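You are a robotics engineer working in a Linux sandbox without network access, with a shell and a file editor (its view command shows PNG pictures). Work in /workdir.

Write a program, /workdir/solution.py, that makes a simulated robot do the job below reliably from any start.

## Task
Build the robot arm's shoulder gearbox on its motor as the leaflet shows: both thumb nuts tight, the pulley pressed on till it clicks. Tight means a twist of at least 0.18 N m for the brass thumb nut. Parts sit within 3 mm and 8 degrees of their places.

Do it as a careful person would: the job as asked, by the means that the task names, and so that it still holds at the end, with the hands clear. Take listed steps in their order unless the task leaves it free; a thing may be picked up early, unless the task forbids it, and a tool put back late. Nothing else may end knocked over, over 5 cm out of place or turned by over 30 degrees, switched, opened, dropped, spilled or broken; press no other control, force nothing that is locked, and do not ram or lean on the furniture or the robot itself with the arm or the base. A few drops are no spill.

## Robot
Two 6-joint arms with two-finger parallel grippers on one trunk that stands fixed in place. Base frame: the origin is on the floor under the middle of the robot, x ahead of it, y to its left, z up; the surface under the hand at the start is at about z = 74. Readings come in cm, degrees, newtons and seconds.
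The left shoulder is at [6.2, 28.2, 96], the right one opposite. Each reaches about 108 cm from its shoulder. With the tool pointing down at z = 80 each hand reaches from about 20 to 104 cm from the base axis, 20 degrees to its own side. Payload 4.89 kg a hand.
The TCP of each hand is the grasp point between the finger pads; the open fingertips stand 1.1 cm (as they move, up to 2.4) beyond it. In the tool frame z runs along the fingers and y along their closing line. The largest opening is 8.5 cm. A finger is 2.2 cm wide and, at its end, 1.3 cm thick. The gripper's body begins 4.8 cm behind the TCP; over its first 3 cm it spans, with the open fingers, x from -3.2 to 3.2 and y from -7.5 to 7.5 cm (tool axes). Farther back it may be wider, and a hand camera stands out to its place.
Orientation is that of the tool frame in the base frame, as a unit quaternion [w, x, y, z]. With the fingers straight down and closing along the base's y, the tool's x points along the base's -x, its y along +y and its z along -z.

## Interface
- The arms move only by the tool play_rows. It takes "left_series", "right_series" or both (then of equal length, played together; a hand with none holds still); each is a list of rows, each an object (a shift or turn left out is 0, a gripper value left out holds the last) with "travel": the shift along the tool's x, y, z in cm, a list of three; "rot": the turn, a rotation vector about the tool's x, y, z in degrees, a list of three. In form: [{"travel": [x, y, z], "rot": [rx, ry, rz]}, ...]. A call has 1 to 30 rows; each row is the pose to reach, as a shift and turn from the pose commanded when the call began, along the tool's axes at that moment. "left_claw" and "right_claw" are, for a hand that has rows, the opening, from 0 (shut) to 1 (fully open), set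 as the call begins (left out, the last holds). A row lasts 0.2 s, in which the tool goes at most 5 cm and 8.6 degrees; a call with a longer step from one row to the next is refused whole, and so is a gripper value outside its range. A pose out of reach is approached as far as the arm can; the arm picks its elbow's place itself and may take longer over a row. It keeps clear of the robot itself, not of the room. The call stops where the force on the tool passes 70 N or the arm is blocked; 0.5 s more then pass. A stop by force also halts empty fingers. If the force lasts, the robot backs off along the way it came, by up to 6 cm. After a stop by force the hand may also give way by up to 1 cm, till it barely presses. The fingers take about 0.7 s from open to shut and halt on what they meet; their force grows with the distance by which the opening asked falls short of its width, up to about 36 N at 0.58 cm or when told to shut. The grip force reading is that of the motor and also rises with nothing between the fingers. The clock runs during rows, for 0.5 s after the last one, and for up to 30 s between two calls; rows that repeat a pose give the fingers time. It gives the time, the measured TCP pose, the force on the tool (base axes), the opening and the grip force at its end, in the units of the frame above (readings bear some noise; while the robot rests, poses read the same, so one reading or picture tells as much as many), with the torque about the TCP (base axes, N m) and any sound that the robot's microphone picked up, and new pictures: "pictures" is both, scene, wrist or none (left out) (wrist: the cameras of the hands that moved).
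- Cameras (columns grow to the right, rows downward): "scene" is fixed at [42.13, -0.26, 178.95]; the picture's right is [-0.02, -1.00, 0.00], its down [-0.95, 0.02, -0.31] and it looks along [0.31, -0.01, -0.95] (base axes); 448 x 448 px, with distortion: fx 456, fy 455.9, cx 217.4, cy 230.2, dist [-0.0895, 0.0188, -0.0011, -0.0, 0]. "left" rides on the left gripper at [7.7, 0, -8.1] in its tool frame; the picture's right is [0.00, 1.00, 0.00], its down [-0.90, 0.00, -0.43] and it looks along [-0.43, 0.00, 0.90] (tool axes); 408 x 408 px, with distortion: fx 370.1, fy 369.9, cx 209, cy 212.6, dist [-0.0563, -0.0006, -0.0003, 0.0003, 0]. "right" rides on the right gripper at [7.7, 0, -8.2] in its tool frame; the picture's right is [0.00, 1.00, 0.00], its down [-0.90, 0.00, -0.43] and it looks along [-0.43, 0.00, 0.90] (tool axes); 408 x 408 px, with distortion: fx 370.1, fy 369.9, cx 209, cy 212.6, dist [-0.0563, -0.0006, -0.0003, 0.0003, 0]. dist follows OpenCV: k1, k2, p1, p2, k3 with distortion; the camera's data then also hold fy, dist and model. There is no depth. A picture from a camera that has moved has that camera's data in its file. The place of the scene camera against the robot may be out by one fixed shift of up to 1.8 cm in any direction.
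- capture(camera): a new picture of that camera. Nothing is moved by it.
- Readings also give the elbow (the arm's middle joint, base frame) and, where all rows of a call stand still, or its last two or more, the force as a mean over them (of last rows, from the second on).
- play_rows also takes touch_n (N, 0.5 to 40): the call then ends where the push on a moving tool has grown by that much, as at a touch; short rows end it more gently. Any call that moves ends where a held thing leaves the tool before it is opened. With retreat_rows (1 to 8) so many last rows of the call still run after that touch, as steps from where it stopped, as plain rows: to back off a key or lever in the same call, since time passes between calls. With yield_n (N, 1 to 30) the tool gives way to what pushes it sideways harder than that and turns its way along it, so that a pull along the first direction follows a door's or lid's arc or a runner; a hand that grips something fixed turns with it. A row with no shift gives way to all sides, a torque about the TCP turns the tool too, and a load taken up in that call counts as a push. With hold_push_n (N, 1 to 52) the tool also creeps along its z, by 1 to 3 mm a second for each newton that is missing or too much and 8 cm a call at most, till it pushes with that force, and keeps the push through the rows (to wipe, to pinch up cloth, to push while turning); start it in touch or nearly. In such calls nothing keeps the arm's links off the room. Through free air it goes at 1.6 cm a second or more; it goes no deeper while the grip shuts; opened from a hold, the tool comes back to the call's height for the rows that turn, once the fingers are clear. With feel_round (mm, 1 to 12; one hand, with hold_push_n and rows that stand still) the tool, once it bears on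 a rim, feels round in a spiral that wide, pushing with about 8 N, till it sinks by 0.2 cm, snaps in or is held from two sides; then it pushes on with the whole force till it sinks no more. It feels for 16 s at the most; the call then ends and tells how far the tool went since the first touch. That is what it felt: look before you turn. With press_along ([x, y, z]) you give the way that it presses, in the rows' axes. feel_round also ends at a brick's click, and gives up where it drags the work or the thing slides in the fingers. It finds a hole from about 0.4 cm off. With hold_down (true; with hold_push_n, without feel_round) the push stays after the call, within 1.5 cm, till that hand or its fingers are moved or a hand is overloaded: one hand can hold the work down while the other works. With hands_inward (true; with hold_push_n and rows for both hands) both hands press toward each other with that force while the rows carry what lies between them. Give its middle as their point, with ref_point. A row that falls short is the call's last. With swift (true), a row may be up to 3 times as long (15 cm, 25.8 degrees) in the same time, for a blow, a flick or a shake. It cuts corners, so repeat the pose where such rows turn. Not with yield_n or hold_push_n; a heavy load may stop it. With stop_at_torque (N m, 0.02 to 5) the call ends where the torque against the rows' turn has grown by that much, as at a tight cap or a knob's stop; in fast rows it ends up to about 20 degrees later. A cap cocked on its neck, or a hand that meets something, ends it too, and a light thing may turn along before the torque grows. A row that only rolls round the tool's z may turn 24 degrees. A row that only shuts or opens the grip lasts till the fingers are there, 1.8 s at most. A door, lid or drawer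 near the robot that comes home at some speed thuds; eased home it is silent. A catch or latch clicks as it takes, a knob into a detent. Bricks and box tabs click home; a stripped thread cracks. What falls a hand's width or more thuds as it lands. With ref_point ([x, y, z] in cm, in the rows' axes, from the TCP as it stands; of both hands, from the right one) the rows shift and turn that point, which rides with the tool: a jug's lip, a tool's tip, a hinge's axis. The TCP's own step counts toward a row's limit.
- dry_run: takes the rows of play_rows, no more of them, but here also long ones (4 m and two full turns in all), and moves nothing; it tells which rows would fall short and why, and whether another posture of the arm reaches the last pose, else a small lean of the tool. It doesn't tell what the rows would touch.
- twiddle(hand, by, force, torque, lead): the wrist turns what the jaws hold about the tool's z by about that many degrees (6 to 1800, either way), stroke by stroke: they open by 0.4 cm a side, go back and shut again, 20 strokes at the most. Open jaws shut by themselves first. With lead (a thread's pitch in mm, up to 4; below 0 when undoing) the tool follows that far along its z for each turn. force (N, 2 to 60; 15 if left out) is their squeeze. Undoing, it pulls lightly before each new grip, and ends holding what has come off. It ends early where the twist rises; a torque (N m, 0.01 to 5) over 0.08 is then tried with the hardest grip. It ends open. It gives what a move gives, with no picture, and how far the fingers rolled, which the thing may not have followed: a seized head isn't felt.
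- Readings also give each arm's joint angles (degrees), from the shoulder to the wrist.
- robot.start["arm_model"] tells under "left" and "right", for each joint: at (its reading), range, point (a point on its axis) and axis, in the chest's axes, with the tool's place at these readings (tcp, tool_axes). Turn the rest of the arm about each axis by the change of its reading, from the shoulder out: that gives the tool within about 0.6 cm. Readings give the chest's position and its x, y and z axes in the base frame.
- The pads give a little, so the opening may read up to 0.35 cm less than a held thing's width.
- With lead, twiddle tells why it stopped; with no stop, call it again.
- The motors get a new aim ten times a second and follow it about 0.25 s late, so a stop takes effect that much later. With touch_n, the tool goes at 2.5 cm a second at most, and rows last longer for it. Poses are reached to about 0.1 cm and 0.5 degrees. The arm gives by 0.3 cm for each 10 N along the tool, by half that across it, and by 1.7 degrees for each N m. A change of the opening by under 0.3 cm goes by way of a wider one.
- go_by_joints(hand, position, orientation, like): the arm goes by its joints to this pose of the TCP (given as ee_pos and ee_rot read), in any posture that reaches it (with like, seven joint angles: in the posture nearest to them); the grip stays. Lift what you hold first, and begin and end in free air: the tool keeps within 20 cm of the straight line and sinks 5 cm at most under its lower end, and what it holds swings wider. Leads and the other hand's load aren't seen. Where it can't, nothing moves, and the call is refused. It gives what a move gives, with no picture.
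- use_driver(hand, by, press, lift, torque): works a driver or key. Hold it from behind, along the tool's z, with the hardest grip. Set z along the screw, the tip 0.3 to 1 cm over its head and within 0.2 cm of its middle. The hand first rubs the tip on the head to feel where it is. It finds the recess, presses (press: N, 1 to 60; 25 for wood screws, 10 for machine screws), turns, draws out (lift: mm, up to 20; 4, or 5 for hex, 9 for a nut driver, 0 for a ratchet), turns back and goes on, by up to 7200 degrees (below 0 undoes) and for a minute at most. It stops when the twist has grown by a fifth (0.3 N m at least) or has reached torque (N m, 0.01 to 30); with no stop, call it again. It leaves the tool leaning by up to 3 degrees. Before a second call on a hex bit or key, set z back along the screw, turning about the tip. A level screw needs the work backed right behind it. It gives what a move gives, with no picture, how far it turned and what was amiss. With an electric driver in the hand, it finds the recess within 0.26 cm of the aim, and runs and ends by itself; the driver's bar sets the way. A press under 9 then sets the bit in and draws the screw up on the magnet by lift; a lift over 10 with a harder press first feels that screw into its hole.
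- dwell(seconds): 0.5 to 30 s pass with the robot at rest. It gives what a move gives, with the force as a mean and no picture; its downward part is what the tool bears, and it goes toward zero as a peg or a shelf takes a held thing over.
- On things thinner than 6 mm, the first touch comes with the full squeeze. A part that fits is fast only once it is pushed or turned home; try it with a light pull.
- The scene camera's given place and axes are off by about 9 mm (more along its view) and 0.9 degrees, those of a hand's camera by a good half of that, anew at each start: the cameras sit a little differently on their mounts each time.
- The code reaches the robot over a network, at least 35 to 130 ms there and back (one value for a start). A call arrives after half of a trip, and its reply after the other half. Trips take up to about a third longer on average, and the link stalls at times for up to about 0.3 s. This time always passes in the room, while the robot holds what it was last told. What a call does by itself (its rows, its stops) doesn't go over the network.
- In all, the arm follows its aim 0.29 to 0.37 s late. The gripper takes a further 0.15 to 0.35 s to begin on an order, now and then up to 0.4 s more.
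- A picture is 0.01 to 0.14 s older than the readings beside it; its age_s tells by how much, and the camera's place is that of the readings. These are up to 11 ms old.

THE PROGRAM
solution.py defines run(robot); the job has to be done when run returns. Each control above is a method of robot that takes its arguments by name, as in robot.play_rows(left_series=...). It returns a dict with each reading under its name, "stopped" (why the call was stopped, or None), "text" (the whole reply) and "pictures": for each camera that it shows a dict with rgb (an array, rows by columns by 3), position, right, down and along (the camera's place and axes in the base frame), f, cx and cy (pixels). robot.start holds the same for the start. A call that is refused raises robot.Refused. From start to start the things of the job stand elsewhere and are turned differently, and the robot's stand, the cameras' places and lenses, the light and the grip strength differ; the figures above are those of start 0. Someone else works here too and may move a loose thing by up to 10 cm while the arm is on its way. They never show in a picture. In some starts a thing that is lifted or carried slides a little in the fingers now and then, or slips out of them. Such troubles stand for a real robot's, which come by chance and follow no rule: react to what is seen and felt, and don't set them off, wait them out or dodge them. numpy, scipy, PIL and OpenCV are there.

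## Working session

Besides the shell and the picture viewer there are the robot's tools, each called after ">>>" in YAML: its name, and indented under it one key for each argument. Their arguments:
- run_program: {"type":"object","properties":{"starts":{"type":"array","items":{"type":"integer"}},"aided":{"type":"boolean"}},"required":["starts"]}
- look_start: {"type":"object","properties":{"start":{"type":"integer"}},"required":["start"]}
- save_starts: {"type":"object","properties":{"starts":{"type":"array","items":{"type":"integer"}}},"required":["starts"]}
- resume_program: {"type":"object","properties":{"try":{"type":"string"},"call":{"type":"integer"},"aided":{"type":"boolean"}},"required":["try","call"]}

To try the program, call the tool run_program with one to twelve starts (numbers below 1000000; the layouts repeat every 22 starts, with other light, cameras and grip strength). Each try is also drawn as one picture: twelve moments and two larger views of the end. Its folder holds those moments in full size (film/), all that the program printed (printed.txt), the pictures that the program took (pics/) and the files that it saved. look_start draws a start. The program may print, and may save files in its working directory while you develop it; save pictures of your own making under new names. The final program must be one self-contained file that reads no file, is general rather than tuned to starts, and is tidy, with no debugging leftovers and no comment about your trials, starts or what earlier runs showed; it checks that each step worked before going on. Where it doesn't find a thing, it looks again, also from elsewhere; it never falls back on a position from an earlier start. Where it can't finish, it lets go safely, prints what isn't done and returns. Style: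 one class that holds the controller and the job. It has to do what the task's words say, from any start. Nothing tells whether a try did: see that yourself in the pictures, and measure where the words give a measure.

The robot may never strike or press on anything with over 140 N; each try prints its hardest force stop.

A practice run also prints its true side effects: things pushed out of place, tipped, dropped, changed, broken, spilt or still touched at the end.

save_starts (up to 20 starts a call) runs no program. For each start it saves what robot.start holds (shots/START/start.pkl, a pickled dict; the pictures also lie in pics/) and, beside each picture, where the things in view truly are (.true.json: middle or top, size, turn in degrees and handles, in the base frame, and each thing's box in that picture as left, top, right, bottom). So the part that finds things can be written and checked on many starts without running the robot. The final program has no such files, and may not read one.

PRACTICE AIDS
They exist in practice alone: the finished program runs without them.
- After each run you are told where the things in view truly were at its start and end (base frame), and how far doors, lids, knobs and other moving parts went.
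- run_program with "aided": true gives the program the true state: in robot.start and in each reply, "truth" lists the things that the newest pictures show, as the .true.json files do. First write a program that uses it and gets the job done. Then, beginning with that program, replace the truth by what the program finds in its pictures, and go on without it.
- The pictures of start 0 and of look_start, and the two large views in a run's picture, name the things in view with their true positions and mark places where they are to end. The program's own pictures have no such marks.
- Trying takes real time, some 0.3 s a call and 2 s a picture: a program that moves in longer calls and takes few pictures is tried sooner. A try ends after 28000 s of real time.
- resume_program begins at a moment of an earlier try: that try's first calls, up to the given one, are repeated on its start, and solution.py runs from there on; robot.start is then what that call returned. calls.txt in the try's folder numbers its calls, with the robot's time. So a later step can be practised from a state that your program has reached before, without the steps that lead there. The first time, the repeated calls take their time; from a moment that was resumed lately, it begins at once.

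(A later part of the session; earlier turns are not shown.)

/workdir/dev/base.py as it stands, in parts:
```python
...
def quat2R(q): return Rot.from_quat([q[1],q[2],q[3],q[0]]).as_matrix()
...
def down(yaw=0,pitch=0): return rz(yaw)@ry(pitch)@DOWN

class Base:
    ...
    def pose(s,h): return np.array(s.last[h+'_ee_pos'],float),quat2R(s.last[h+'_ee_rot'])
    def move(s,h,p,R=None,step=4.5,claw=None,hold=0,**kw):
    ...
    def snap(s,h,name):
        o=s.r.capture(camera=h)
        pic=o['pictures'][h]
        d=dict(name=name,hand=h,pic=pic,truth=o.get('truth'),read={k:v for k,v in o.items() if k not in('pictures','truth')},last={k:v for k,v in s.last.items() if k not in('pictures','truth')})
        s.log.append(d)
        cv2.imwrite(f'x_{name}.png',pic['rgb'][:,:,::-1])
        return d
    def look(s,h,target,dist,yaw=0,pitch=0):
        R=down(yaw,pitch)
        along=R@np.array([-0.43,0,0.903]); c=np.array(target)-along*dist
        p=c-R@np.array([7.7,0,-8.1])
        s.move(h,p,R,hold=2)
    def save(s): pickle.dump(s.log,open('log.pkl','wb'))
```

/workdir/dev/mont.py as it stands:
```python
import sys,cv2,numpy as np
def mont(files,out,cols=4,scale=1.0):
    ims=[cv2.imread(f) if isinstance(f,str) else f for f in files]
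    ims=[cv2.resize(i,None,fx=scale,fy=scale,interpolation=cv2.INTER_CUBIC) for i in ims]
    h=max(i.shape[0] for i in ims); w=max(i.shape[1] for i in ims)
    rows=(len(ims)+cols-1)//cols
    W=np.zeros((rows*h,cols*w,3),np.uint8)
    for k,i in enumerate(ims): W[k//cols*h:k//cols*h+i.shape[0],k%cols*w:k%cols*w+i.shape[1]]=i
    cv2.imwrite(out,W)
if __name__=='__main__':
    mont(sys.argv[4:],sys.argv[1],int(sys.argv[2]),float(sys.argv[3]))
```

View /tmp/a.png

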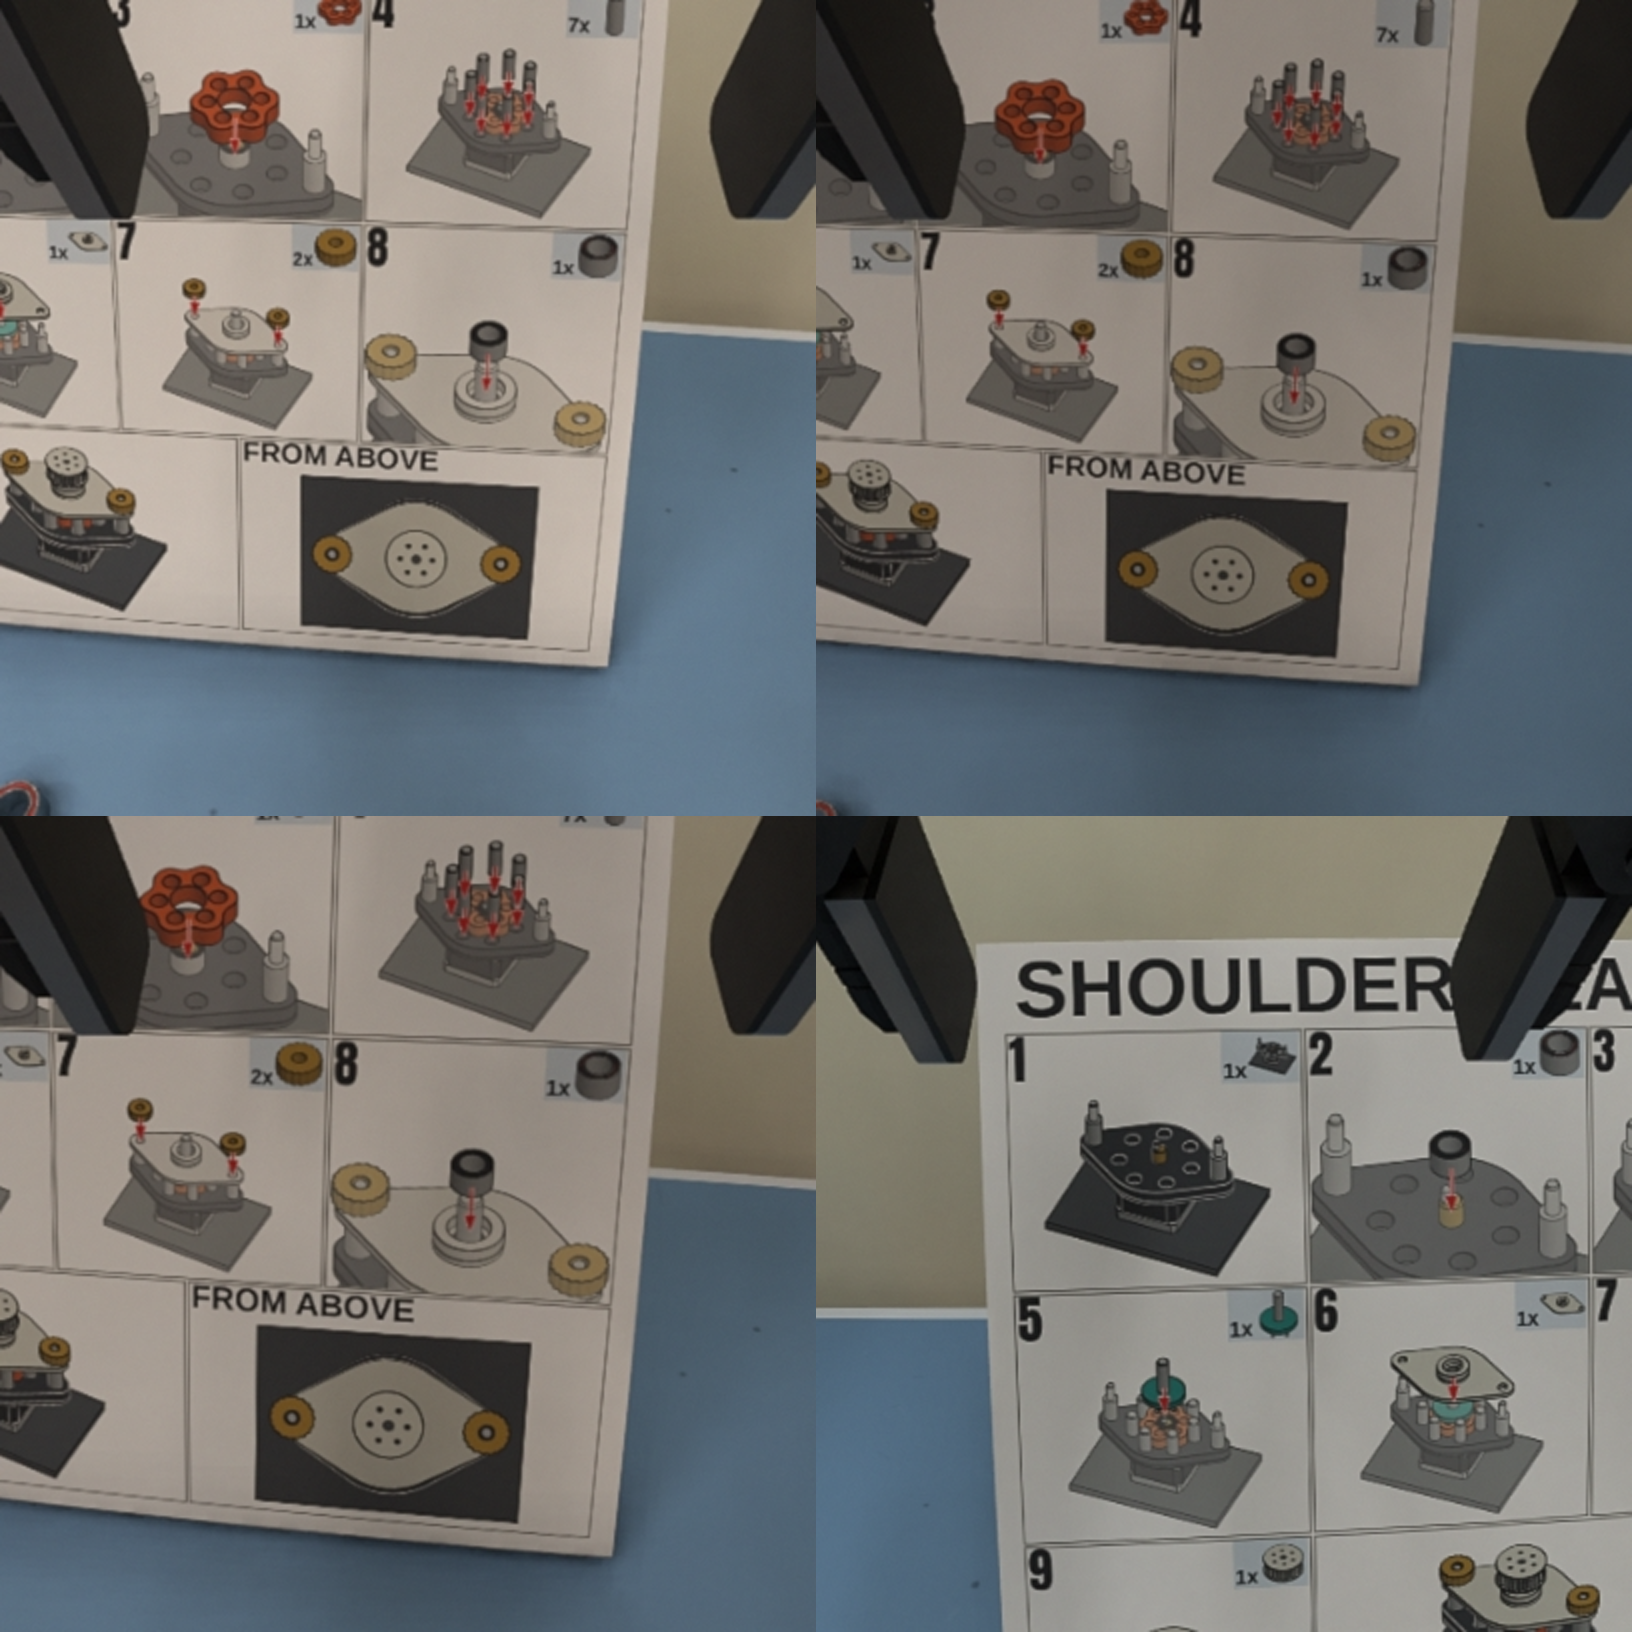

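View /tmp/b.png

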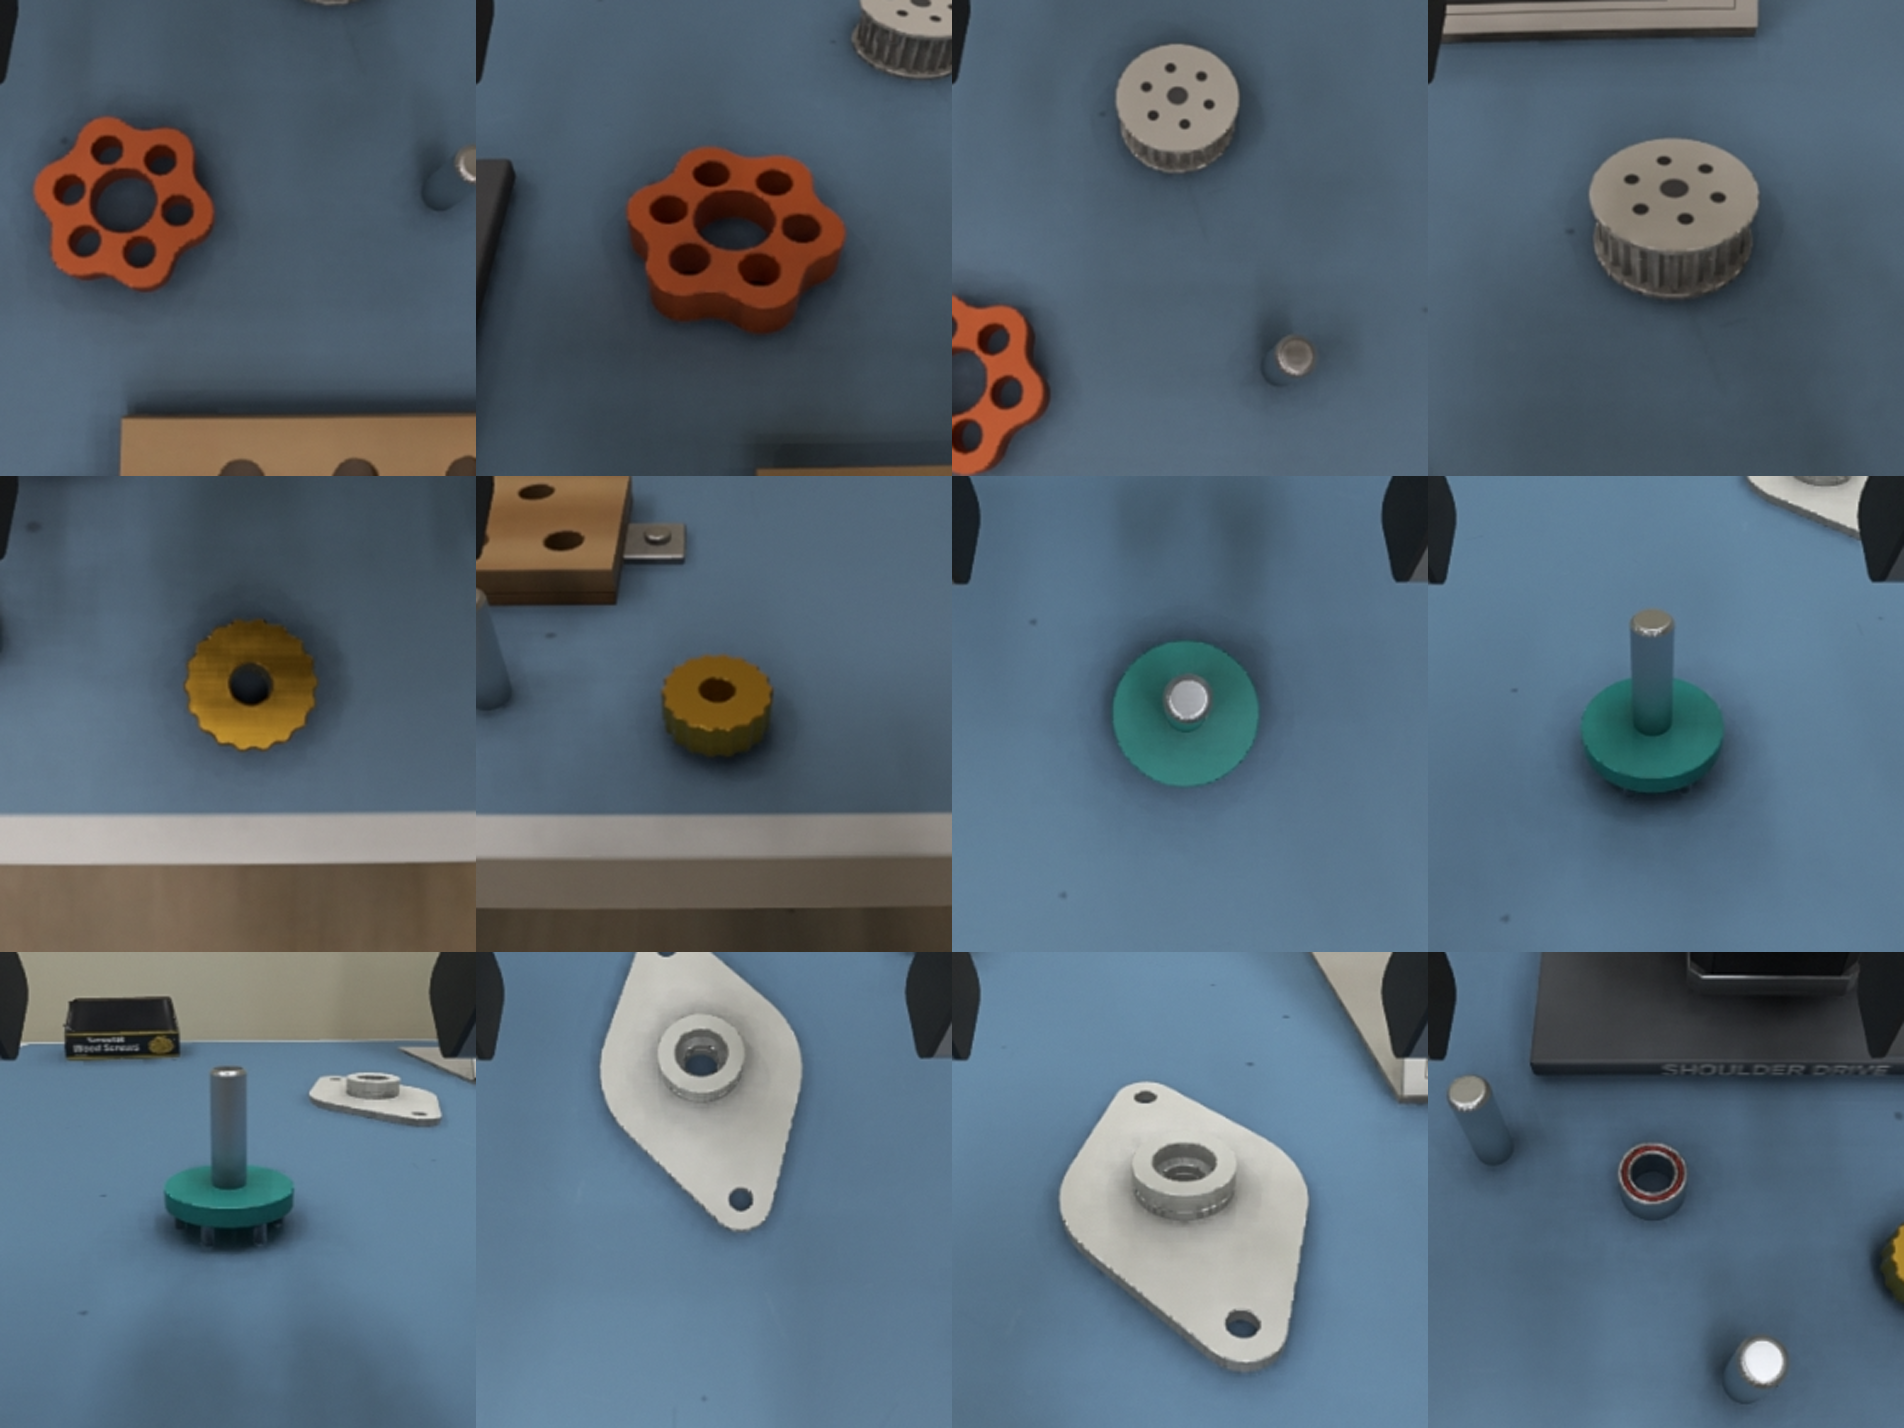

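View /tmp/c.png

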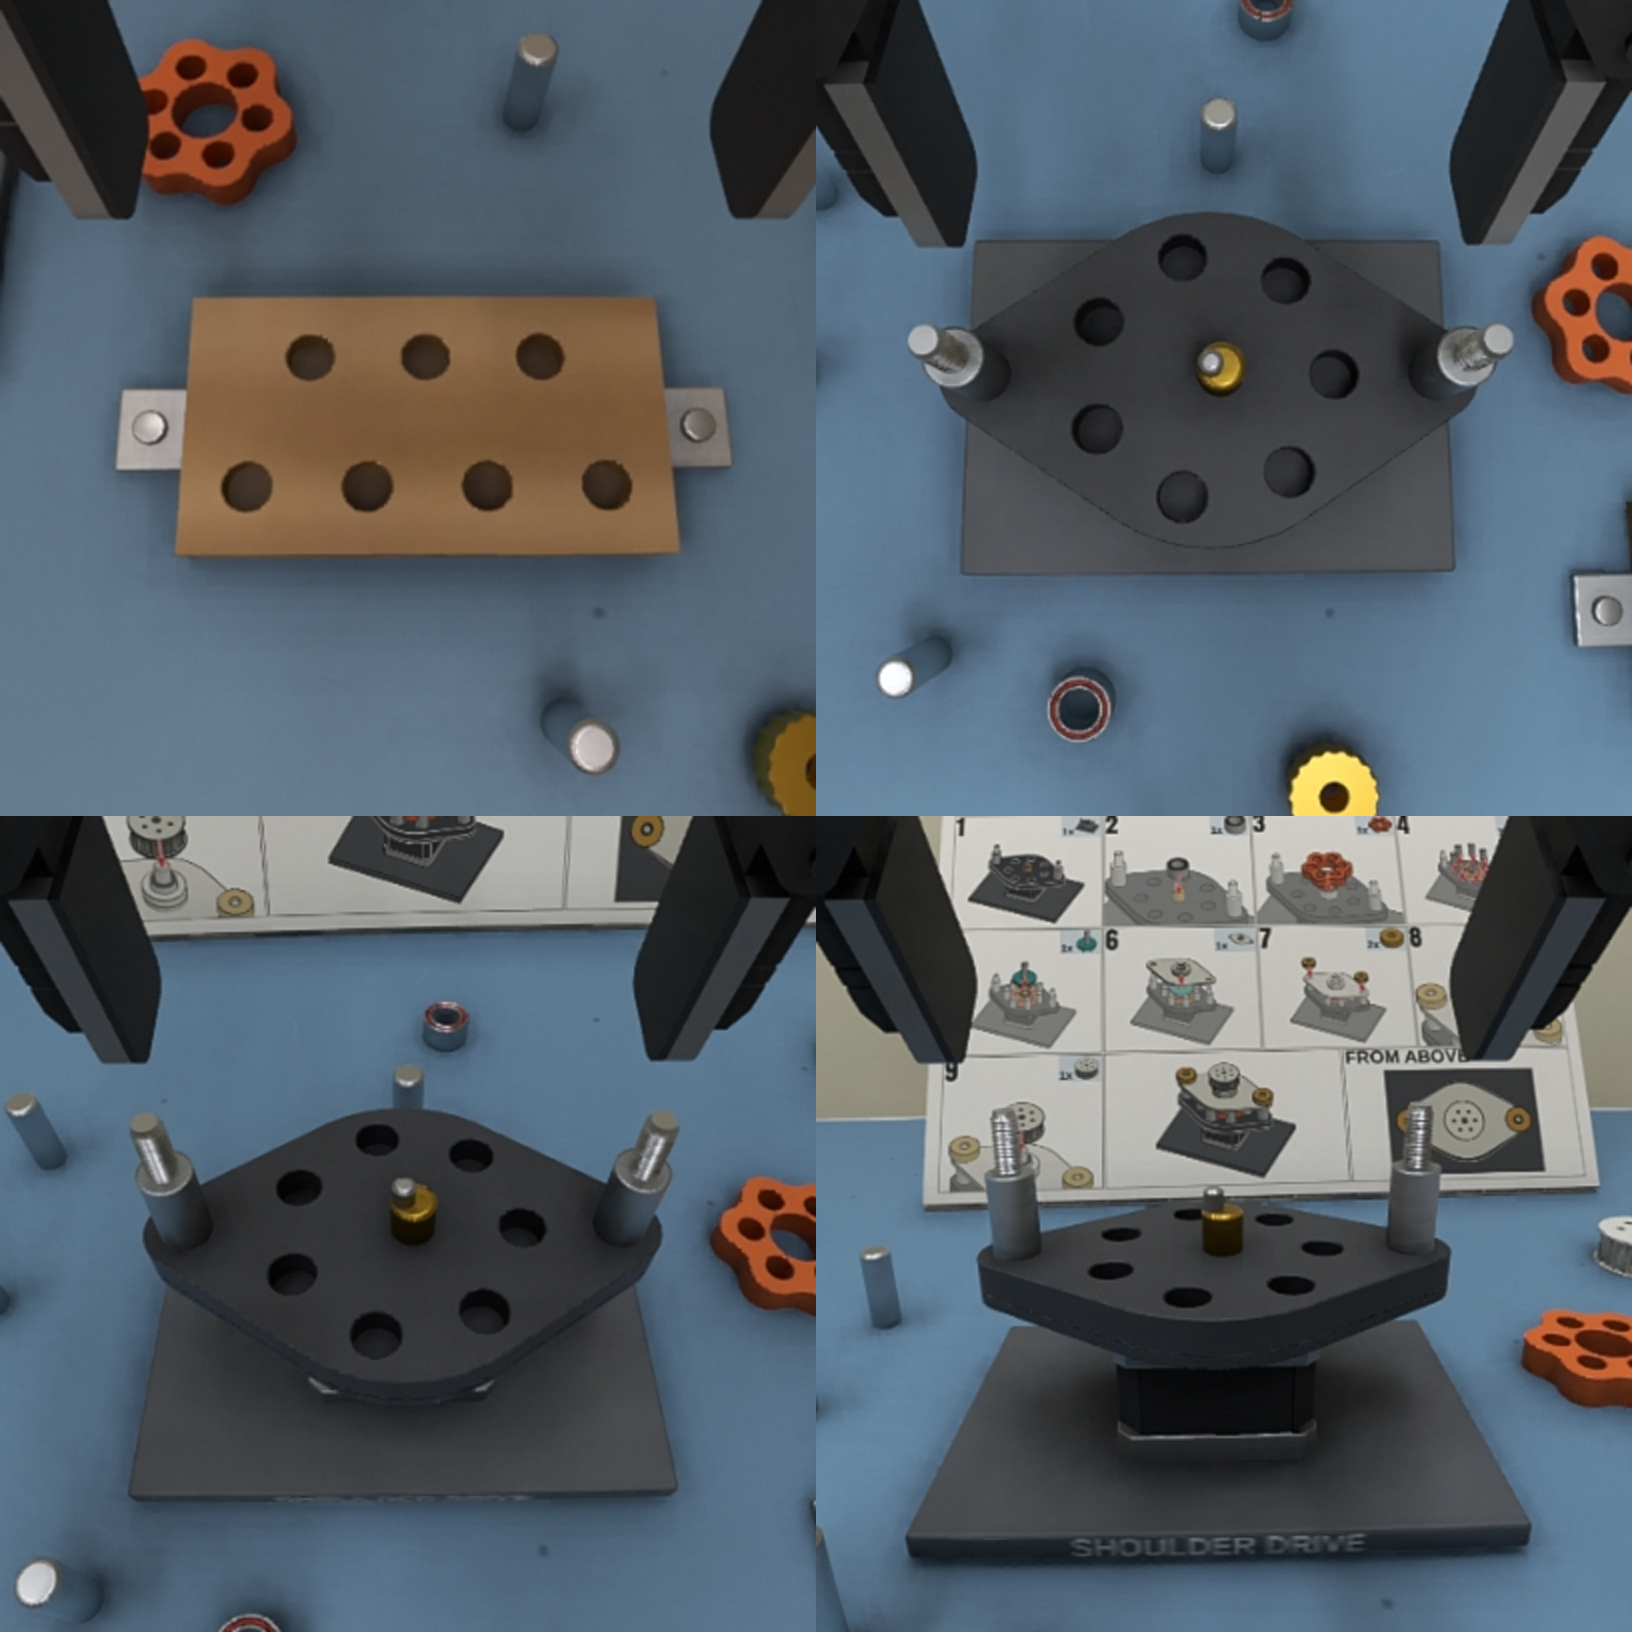

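```bash
cd /workdir; python - <<'E'
import sys; sys.path.insert(0,'dev')
from base import *
np.set_printoptions(precision=3,suppress=True)
for run in ['003','004']:
  for d in pickle.load(open(f'runs/{run}_start0/log.pkl','rb')):
    h=d['hand']; p=np.array(d['last'][h+'_ee_pos']); R=quat2R(d['last'][h+'_ee_rot']); c=d['pic']
    C=np.array([c['right'],c['down'],c['along']]).T
    print(d['name'],h,p,R.T@(c['position']-p),Rot.from_matrix(R.T@C).as_euler('zyx',degrees=True),c['age_s'])
print(d['last']['text'])
for i in range(10):
    s=pickle.load(open(f'shots/{i}/start.pkl','rb'))
    for h in ['left','right']:
        p=np.array(s[h+'_ee_pos']); R=quat2R(s[h+'_ee_rot']); c=s['pictures'][h]
        C=np.array([c['right'],c['down'],c['along']]).T
        print(i,h,R.T@(c['position']-p),Rot.from_matrix(R.T@C).as_euler('zyx',degrees=True),c['f'],c['fy'],c['cx'],c['cy'],c['dist'],c['rgb'].shape)
E
```

```text
leaf0 left [ 91.9    9.81 103.74] [ 7.539  0.018 -8.043] [ 89.959 -25.454   0.027] 0.017
leaf1 left [104.33  20.05 102.84] [ 7.556 -0.001 -7.996] [ 89.951 -25.516  -0.047] 0.045
leaf2 left [104.29  19.64 102.84] [ 7.532 -0.001 -8.005] [ 89.949 -25.485  -0.063] 0.044
leaf3 left [104.16  18.67 102.72] [ 7.555  0.002 -8.008] [ 89.972 -25.568   0.018] 0.033
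leaf4 left [103.25  21.11  95.04] [ 7.573 -0.002 -8.018] [ 90.017 -25.543   0.051] 0.038
leaf5 left [103.21  10.94  95.13] [ 7.55  -0.018 -8.023] [ 89.886 -25.532  -0.013] 0.043
leaf6 left [102.99  10.07  95.09] [ 7.533 -0.029 -8.008] [ 89.957 -25.587   0.002] 0.014
leaf7 left [100.37  21.06  88.17] [ 7.579 -0.008 -8.049] [ 89.895 -25.496   0.051] 0.036
leaf8 left [100.44   9.84  87.96] [ 7.56  -0.023 -8.024] [ 89.91  -25.518  -0.02 ] 0.037
leaf9 left [100.06   1.17  88.31] [ 7.562 -0.019 -7.991] [ 89.905 -25.594   0.057] 0.021
motor0 left [79.1  10.14 93.66] [ 7.515 -0.027 -8.09 ] [ 89.943 -25.629  -0.045] 0.03
motor1 left [82.44  9.84 93.54] [ 7.545 -0.016 -8.108] [ 90.018 -25.553   0.028] 0.031
motor2 left [70.88 10.03 91.5 ] [ 7.56  -0.001 -8.011] [ 89.964 -25.564   0.054] 0.028
leaf1 right [ 97.59  -7.17 100.57] [ 7.804 -0.021 -8.102] [ 89.98  -25.55    0.002] 0.035
leaf2 right [ 98.08  -7.51 100.54] [ 7.777 -0.002 -8.059] [ 89.917 -25.477   0.076] 0.021
leaf3 right [100.27  -8.12  97.96] [ 7.783  0.018 -8.098] [ 89.96  -25.545  -0.006] 0.031
disc0 right [84.79 -7.92 84.97] [ 7.713 -0.054 -8.057] [ 89.985 -25.565   0.011] 0.037
disc1 right [82.59 -4.01 82.11] [ 7.739 -0.02  -8.068] [ 90.009 -25.43    0.   ] 0.029
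pul0 right [ 88.95 -11.62  86.54] [ 7.76  -0.007 -8.048] [ 89.994 -25.544   0.064] 0.038
pul1 right [ 91.2  -11.11  81.84] [ 7.803 -0.036 -8.051] [ 89.968 -25.554  -0.047] 0.047
nut0 right [ 67.84 -20.81  78.9 ] [ 7.673 -0.022 -8.071] [ 89.962 -25.544   0.048] 0.046
nut1 right [ 63.04 -20.93  81.9 ] [ 7.765 -0.016 -8.069] [ 90.032 -25.502   0.021] 0.015
block0 right [ 75.62 -10.68  86.49] [ 7.713 -0.01  -8.062] [ 90.068 -25.537   0.116] 0.03
block1 right [ 68.43 -11.19  87.3 ] [ 7.783 -0.026 -8.101] [ 90.066 -25.467   0.02 ] 0.032
rot0 left [79.99 45.94 82.81] [ 7.547  0.008 -8.114] [ 89.941 -25.57    0.069] 0.028
rot1 left [74.43 45.69 83.79] [ 7.544  0.001 -8.063] [ 90.024 -25.442   0.015] 0.03
rot2 left [69.12 45.79 82.31] [ 7.577 -0.022 -8.023] [ 89.908 -25.523  -0.022] 0.042
cov0 left [92.43 36.28 87.18] [ 7.534 -0.033 -8.172] [ 90.103 -25.507   0.056] 0.018
cov1 left [92.66 36.5  83.2 ] [ 7.516  0.001 -8.049] [ 89.973 -25.477  -0.002] 0.043
bea0 left [71.88 13.93 82.26] [ 7.572  0.    -8.09 ] [ 89.932 -25.569   0.085] 0.044
motor0 left [83.25  9.99 87.88] [ 7.518  0.009 -8.084] [ 90.031 -25.465   0.107] 0.038
motor1 left [79.91 10.17 89.33] [ 7.551 -0.015 -8.054] [ 89.965 -25.529   0.027] 0.04
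motor2 left [73.26  9.98 88.37] [ 7.57   0.016 -8.   ] [ 89.955 -25.541   0.082] 0.042
time: 52.2
left_ee_pos: [73.26, 9.98, 88.37]
left_ee_rot: [0.384, 0.002, 0.923, 0.004]
left_force: [-0.6, 0.3, -1.1]
left_mean force: [-0.28, 0.35, 0.41]
left_ft_torque: [-0.01, 0.0, -0.01]
left_grip_width: 8.51
left_grasp_force: 0.1
left_joint angles: [19.7, 38.4, 0.0, 103.3, 185.1, 104.1, 13.8]
left_elbow: [30.4, 32.83, 129.54]
right_ee_pos: [64.99, -30.35, 102.18]
right_ee_rot: [-0.001, -0.002, 1.0, 0.002]
right_force: [-0.1, -0.1, 0.3]
right_mean force: [-0.1, 0.31, 0.11]
right_ft_torque: [0.02, 0.0, -0.01]
right_grip_width: 8.54
right_grasp_force: 0.0
right_joint angles: [-1.8, 14.9, 0.0, 90.9, 105.6, 89.8, -2.0]
right_elbow: [16.75, -41.41, 137.3]
left joints allow a turn about the tool's z of: [190.0, -160.0]
chest position: [-0.01, 0.0, 95.99]
chest axes: [[1.0, 0.0, 0.0], [0.0, 1.0, 0.0], [0.0, 0.0, 1.0]]
0 left [ 7.5  -0.01 -8.08] [ 90.005 -25.52    0.08 ] 370.1 369.9 209.0 212.6 [-0.056 -0.001 -0.     0.     0.   ] (408, 408, 3)
0 right [ 7.74 -0.04 -8.06] [ 89.989 -25.52    0.072] 370.1 369.9 209.0 212.6 [-0.056 -0.001 -0.     0.     0.   ] (408, 408, 3)
1 left [ 7.73  0.14 -8.14] [ 90.019 -25.502   0.046] 370.1 369.9 209.0 212.6 [-0.056 -0.001 -0.     0.     0.   ] (408, 408, 3)
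1 right [ 7.65 -0.04 -8.05] [ 90.038 -25.531  -0.004] 370.1 369.9 209.0 212.6 [-0.056 -0.001 -0.     0.     0.   ] (408, 408, 3)
2 left [ 7.58  0.   -8.13] [ 89.925 -25.563  -0.063] 370.1 369.9 209.0 212.6 [-0.056 -0.001 -0.     0.     0.   ] (408, 408, 3)
2 right [ 7.694 -0.024 -8.045] [ 89.989 -25.492   0.012] 370.1 369.9 209.0 212.6 [-0.056 -0.001 -0.     0.     0.   ] (408, 408, 3)
3 left [ 7.77  0.08 -8.17] [ 89.986 -25.55   -0.087] 370.1 369.9 209.0 212.6 [-0.056 -0.001 -0.     0.     0.   ] (408, 408, 3)
3 right [ 7.66  -0.004 -8.04 ] [ 90.013 -25.586   0.   ] 370.1 369.9 209.0 212.6 [-0.056 -0.001 -0.     0.     0.   ] (408, 408, 3)
4 left [ 7.56  0.08 -8.12] [ 90.058 -25.543   0.043] 370.1 369.9 209.0 212.6 [-0.056 -0.001 -0.     0.     0.   ] (408, 408, 3)
4 right [ 7.74  -0.065 -8.02 ] [ 89.984 -25.568  -0.018] 370.1 369.9 209.0 212.6 [-0.056 -0.001 -0.     0.     0.   ] (408, 408, 3)
5 left [ 7.76 -0.1  -8.15] [ 90.04  -25.525   0.018] 370.1 369.9 209.0 212.6 [-0.056 -0.001 -0.     0.     0.   ] (408, 408, 3)
5 right [ 7.68  0.02 -8.04] [ 90.083 -25.517   0.022] 370.1 369.9 209.0 212.6 [-0.056 -0.001 -0.     0.     0.   ] (408, 408, 3)
6 left [ 7.79  0.06 -8.19] [ 89.995 -25.473   0.083] 370.1 369.9 209.0 212.6 [-0.056 -0.001 -0.     0.     0.   ] (408, 408, 3)
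6 right [ 7.64  0.   -8.04] [ 90.007 -25.461   0.071] 370.1 369.9 209.0 212.6 [-0.056 -0.001 -0.     0.     0.   ] (408, 408, 3)
7 left [ 7.72  0.12 -8.13] [ 89.924 -25.522  -0.083] 370.1 369.9 209.0 212.6 [-0.056 -0.001 -0.     0.     0.   ] (408, 408, 3)
7 right [ 7.68 -0.03 -8.07] [ 89.92  -25.517  -0.118] 370.1 369.9 209.0 212.6 [-0.056 -0.001 -0.     0.     0.   ] (408, 408, 3)
8 left [ 7.64  0.09 -8.19] [ 89.924 -25.479  -0.056] 370.1 369.9 209.0 212.6 [-0.056 -0.001 -0.     0.     0.   ] (408, 408, 3)
8 right [ 7.68 -0.04 -8.07] [ 89.904 -25.494  -0.064] 370.1 369.9 209.0 212.6 [-0.056 -0.001 -0.     0.     0.   ] (408, 408, 3)
9 left [ 7.76  0.1  -8.17] [ 89.979 -25.435  -0.013] 370.1 369.9 209.0 212.6 [-0.056 -0.001 -0.     0.     0.   ] (408, 408, 3)
9 right [ 7.64  0.   -8.05] [ 89.982 -25.422  -0.037] 370.1 369.9 209.0 212.6 [-0.056 -0.001 -0.     0.     0.   ] (408, 408, 3)
```

```bash
cd /workdir; python dev/mont.py /tmp/a.png 6 0.75 $(for i in 0 1 2 3 4 5 6 7 8 9 10 11 12 13 14 15 16 17; do echo shots/$i/pics/000_left.png shots/$i/pics/000_right.png; done)
```

```text
(no output)
```

View /tmp/a.png

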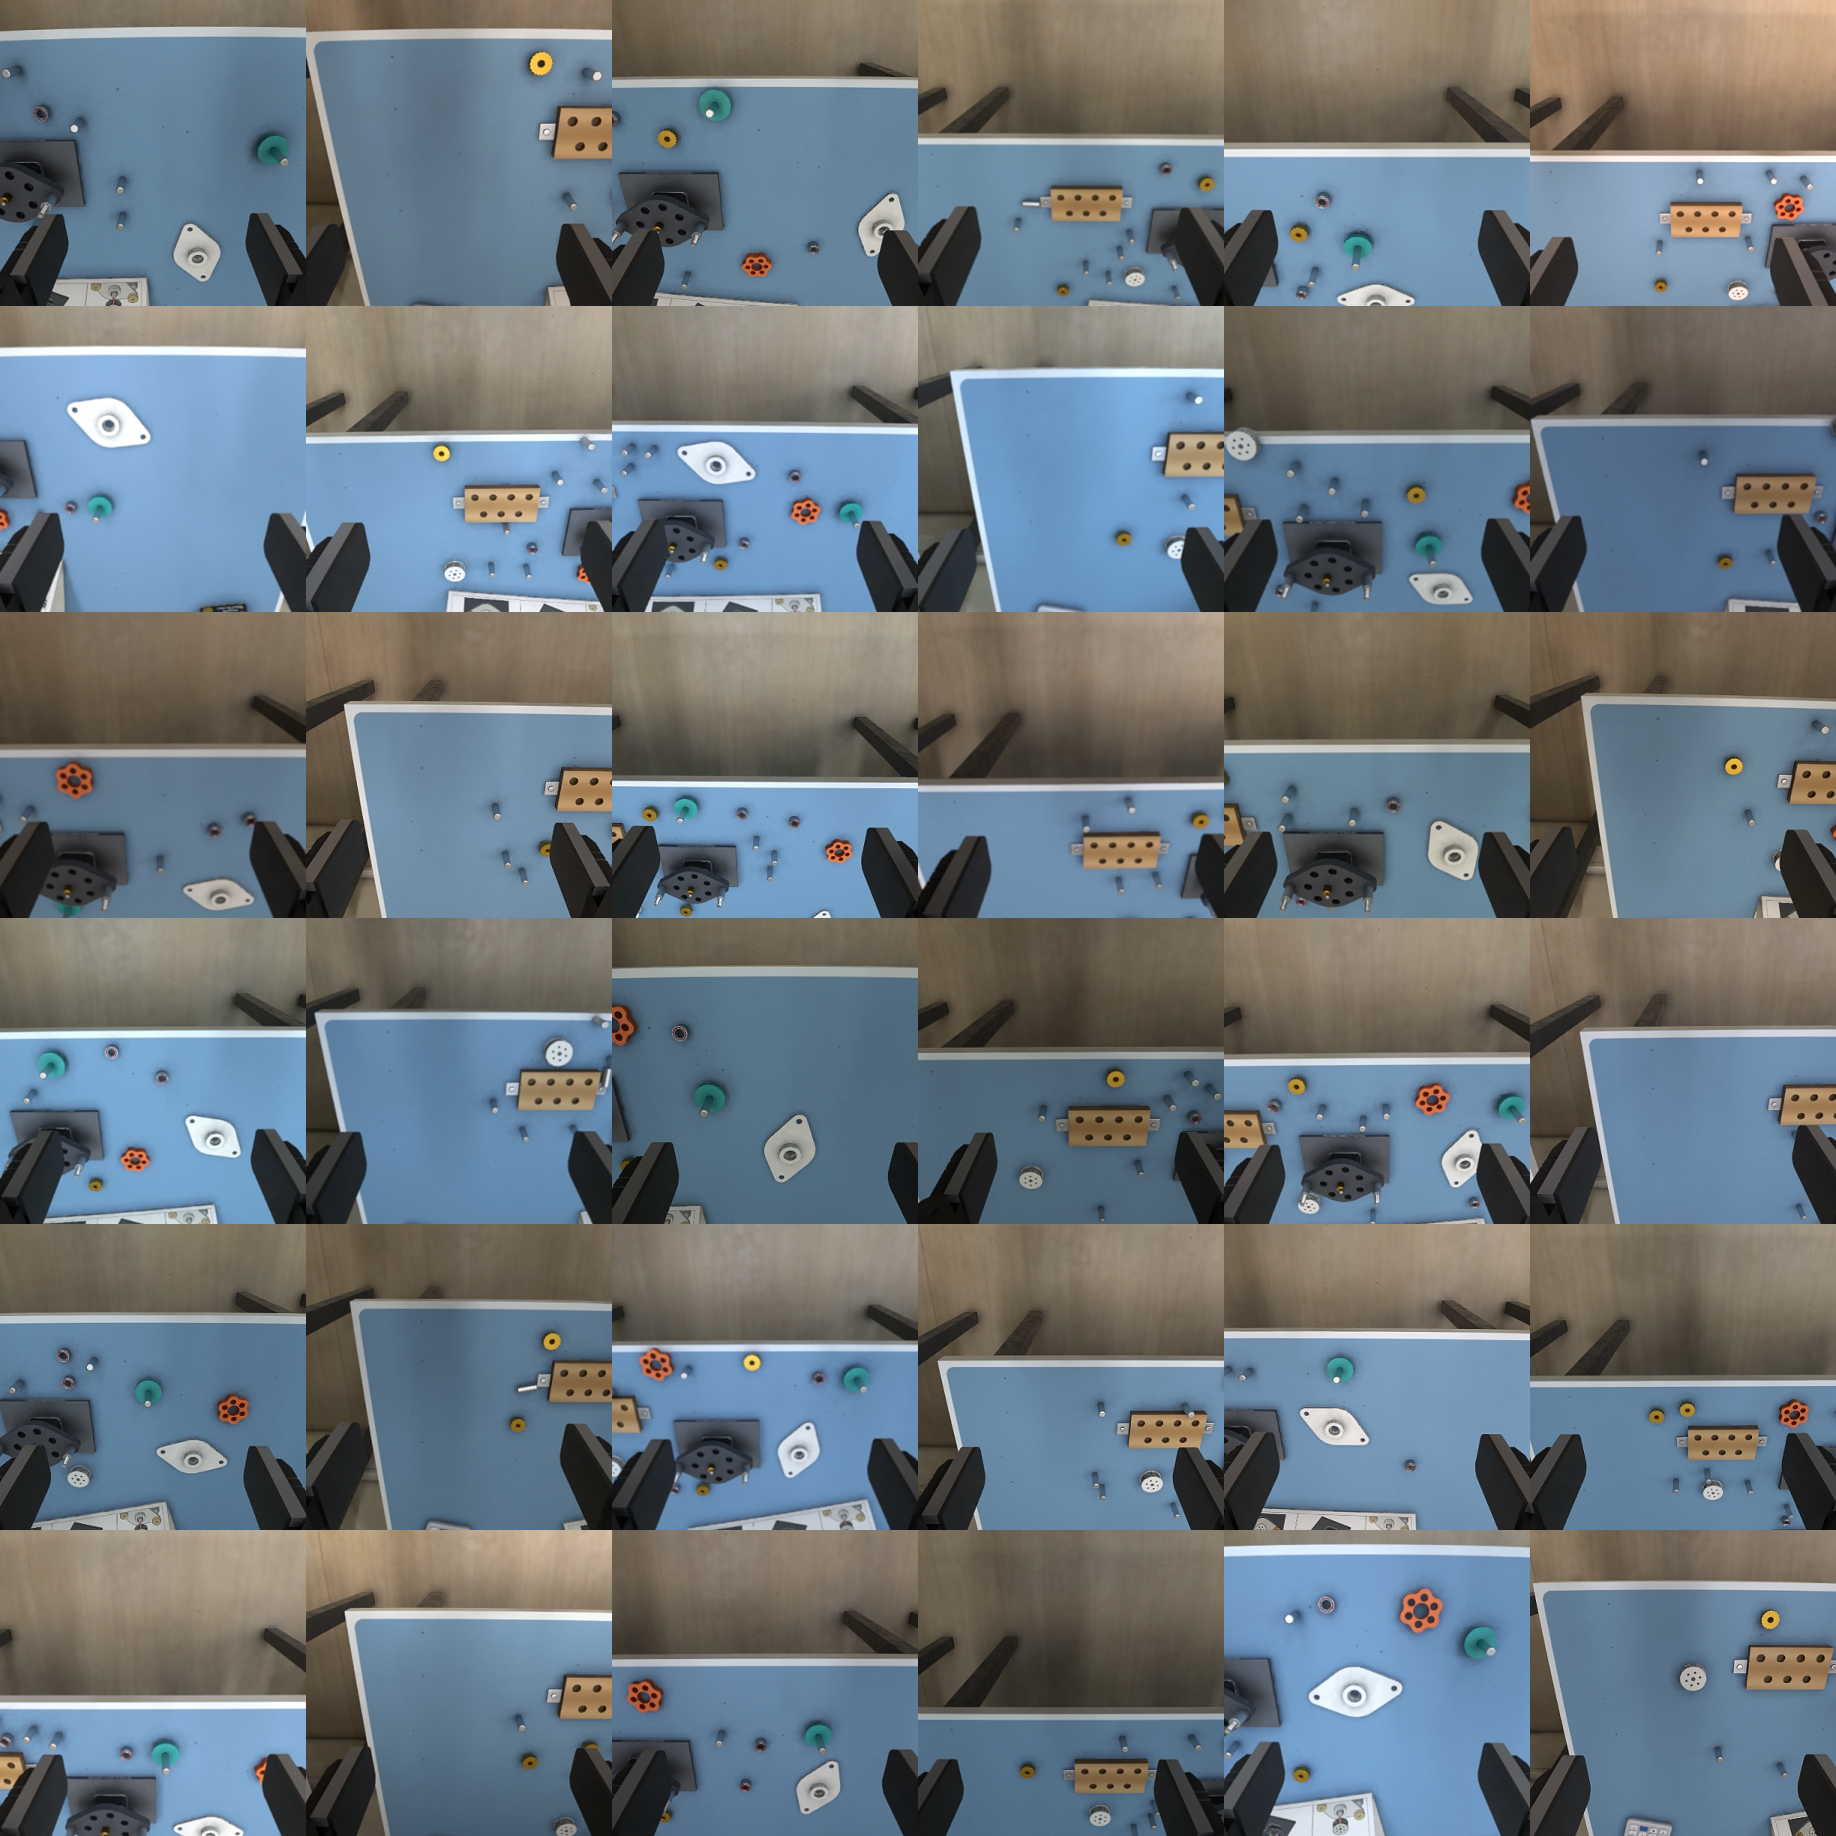

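```bash
cd /workdir; cat dev/base.py > solution.py; cat >> solution.py <<'E'

def run(robot):
    b=Base(robot)
    m=[t for t in robot.start['truth'] if 'motor' in t['name']][0]['centre']; m=np.array([m[0],m[1],80.])
    print(robot.dry_run(left_series=[{'travel':[-40,0,0]},{'travel':[-10,0,0]}]))
    print(robot.dry_run(left_series=[{'travel':[-4,0,0]}]))
    for h in ['left','right']:
        p0,_=b.pose(h)
        b.move(h,[70,m[1]+(10 if h=='left' else -10),100],down())
        for i,(d,yaw,pitch) in enumerate([(24,0,0),(19,0,0),(19,0,20),(20,0,-20),(19,60,0),(19,120,0),(19,-60,0),(19,-120,0),(20,-60,-20),(20,60,-20)]):
            if yaw==-60 and pitch==0: b.look(h,m,d,0,0)
            b.look(h,m,d,yaw,pitch); 
            b.move(h,*b.pose(h))
            b.snap(h,f'{h}{i}')
        b.move(h,[70,m[1]+(10 if h=='left' else -10),100],down())
        b.move(h,p0,down())
    h='right'
    b.move(h,[72,-40,82],down())
    for c in [1,0.8,0.6,0.4,0.2,0.0]:
        b.move(h,[72,-40,78],down(),claw=c,hold=5)
        o=b.move(h,[72,-40,74],down(),step=0.2,touch_n=3)
        print(c,o['right_grip_width'],o['right_ee_pos'],o['right_force'],o['stopped'],o['right_grasp_force'])
        b.snap(h,f'tip{c}')
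    print(o['text'])
    b.move(h,[65,-20,100],down(90))
    b.move('left',[65,10,110],down(-90,-40))
    for c in [1,0.5,0.14]:
        b.move(h,[65,-20,100],down(90),claw=c,hold=5)
        b.snap('left',f'grip{c}')
    b.move(h,[65,-20,100],down(0),hold=2)
    b.snap('left',f'gripside')
    b.save()
E
```

```text
(no output)
```

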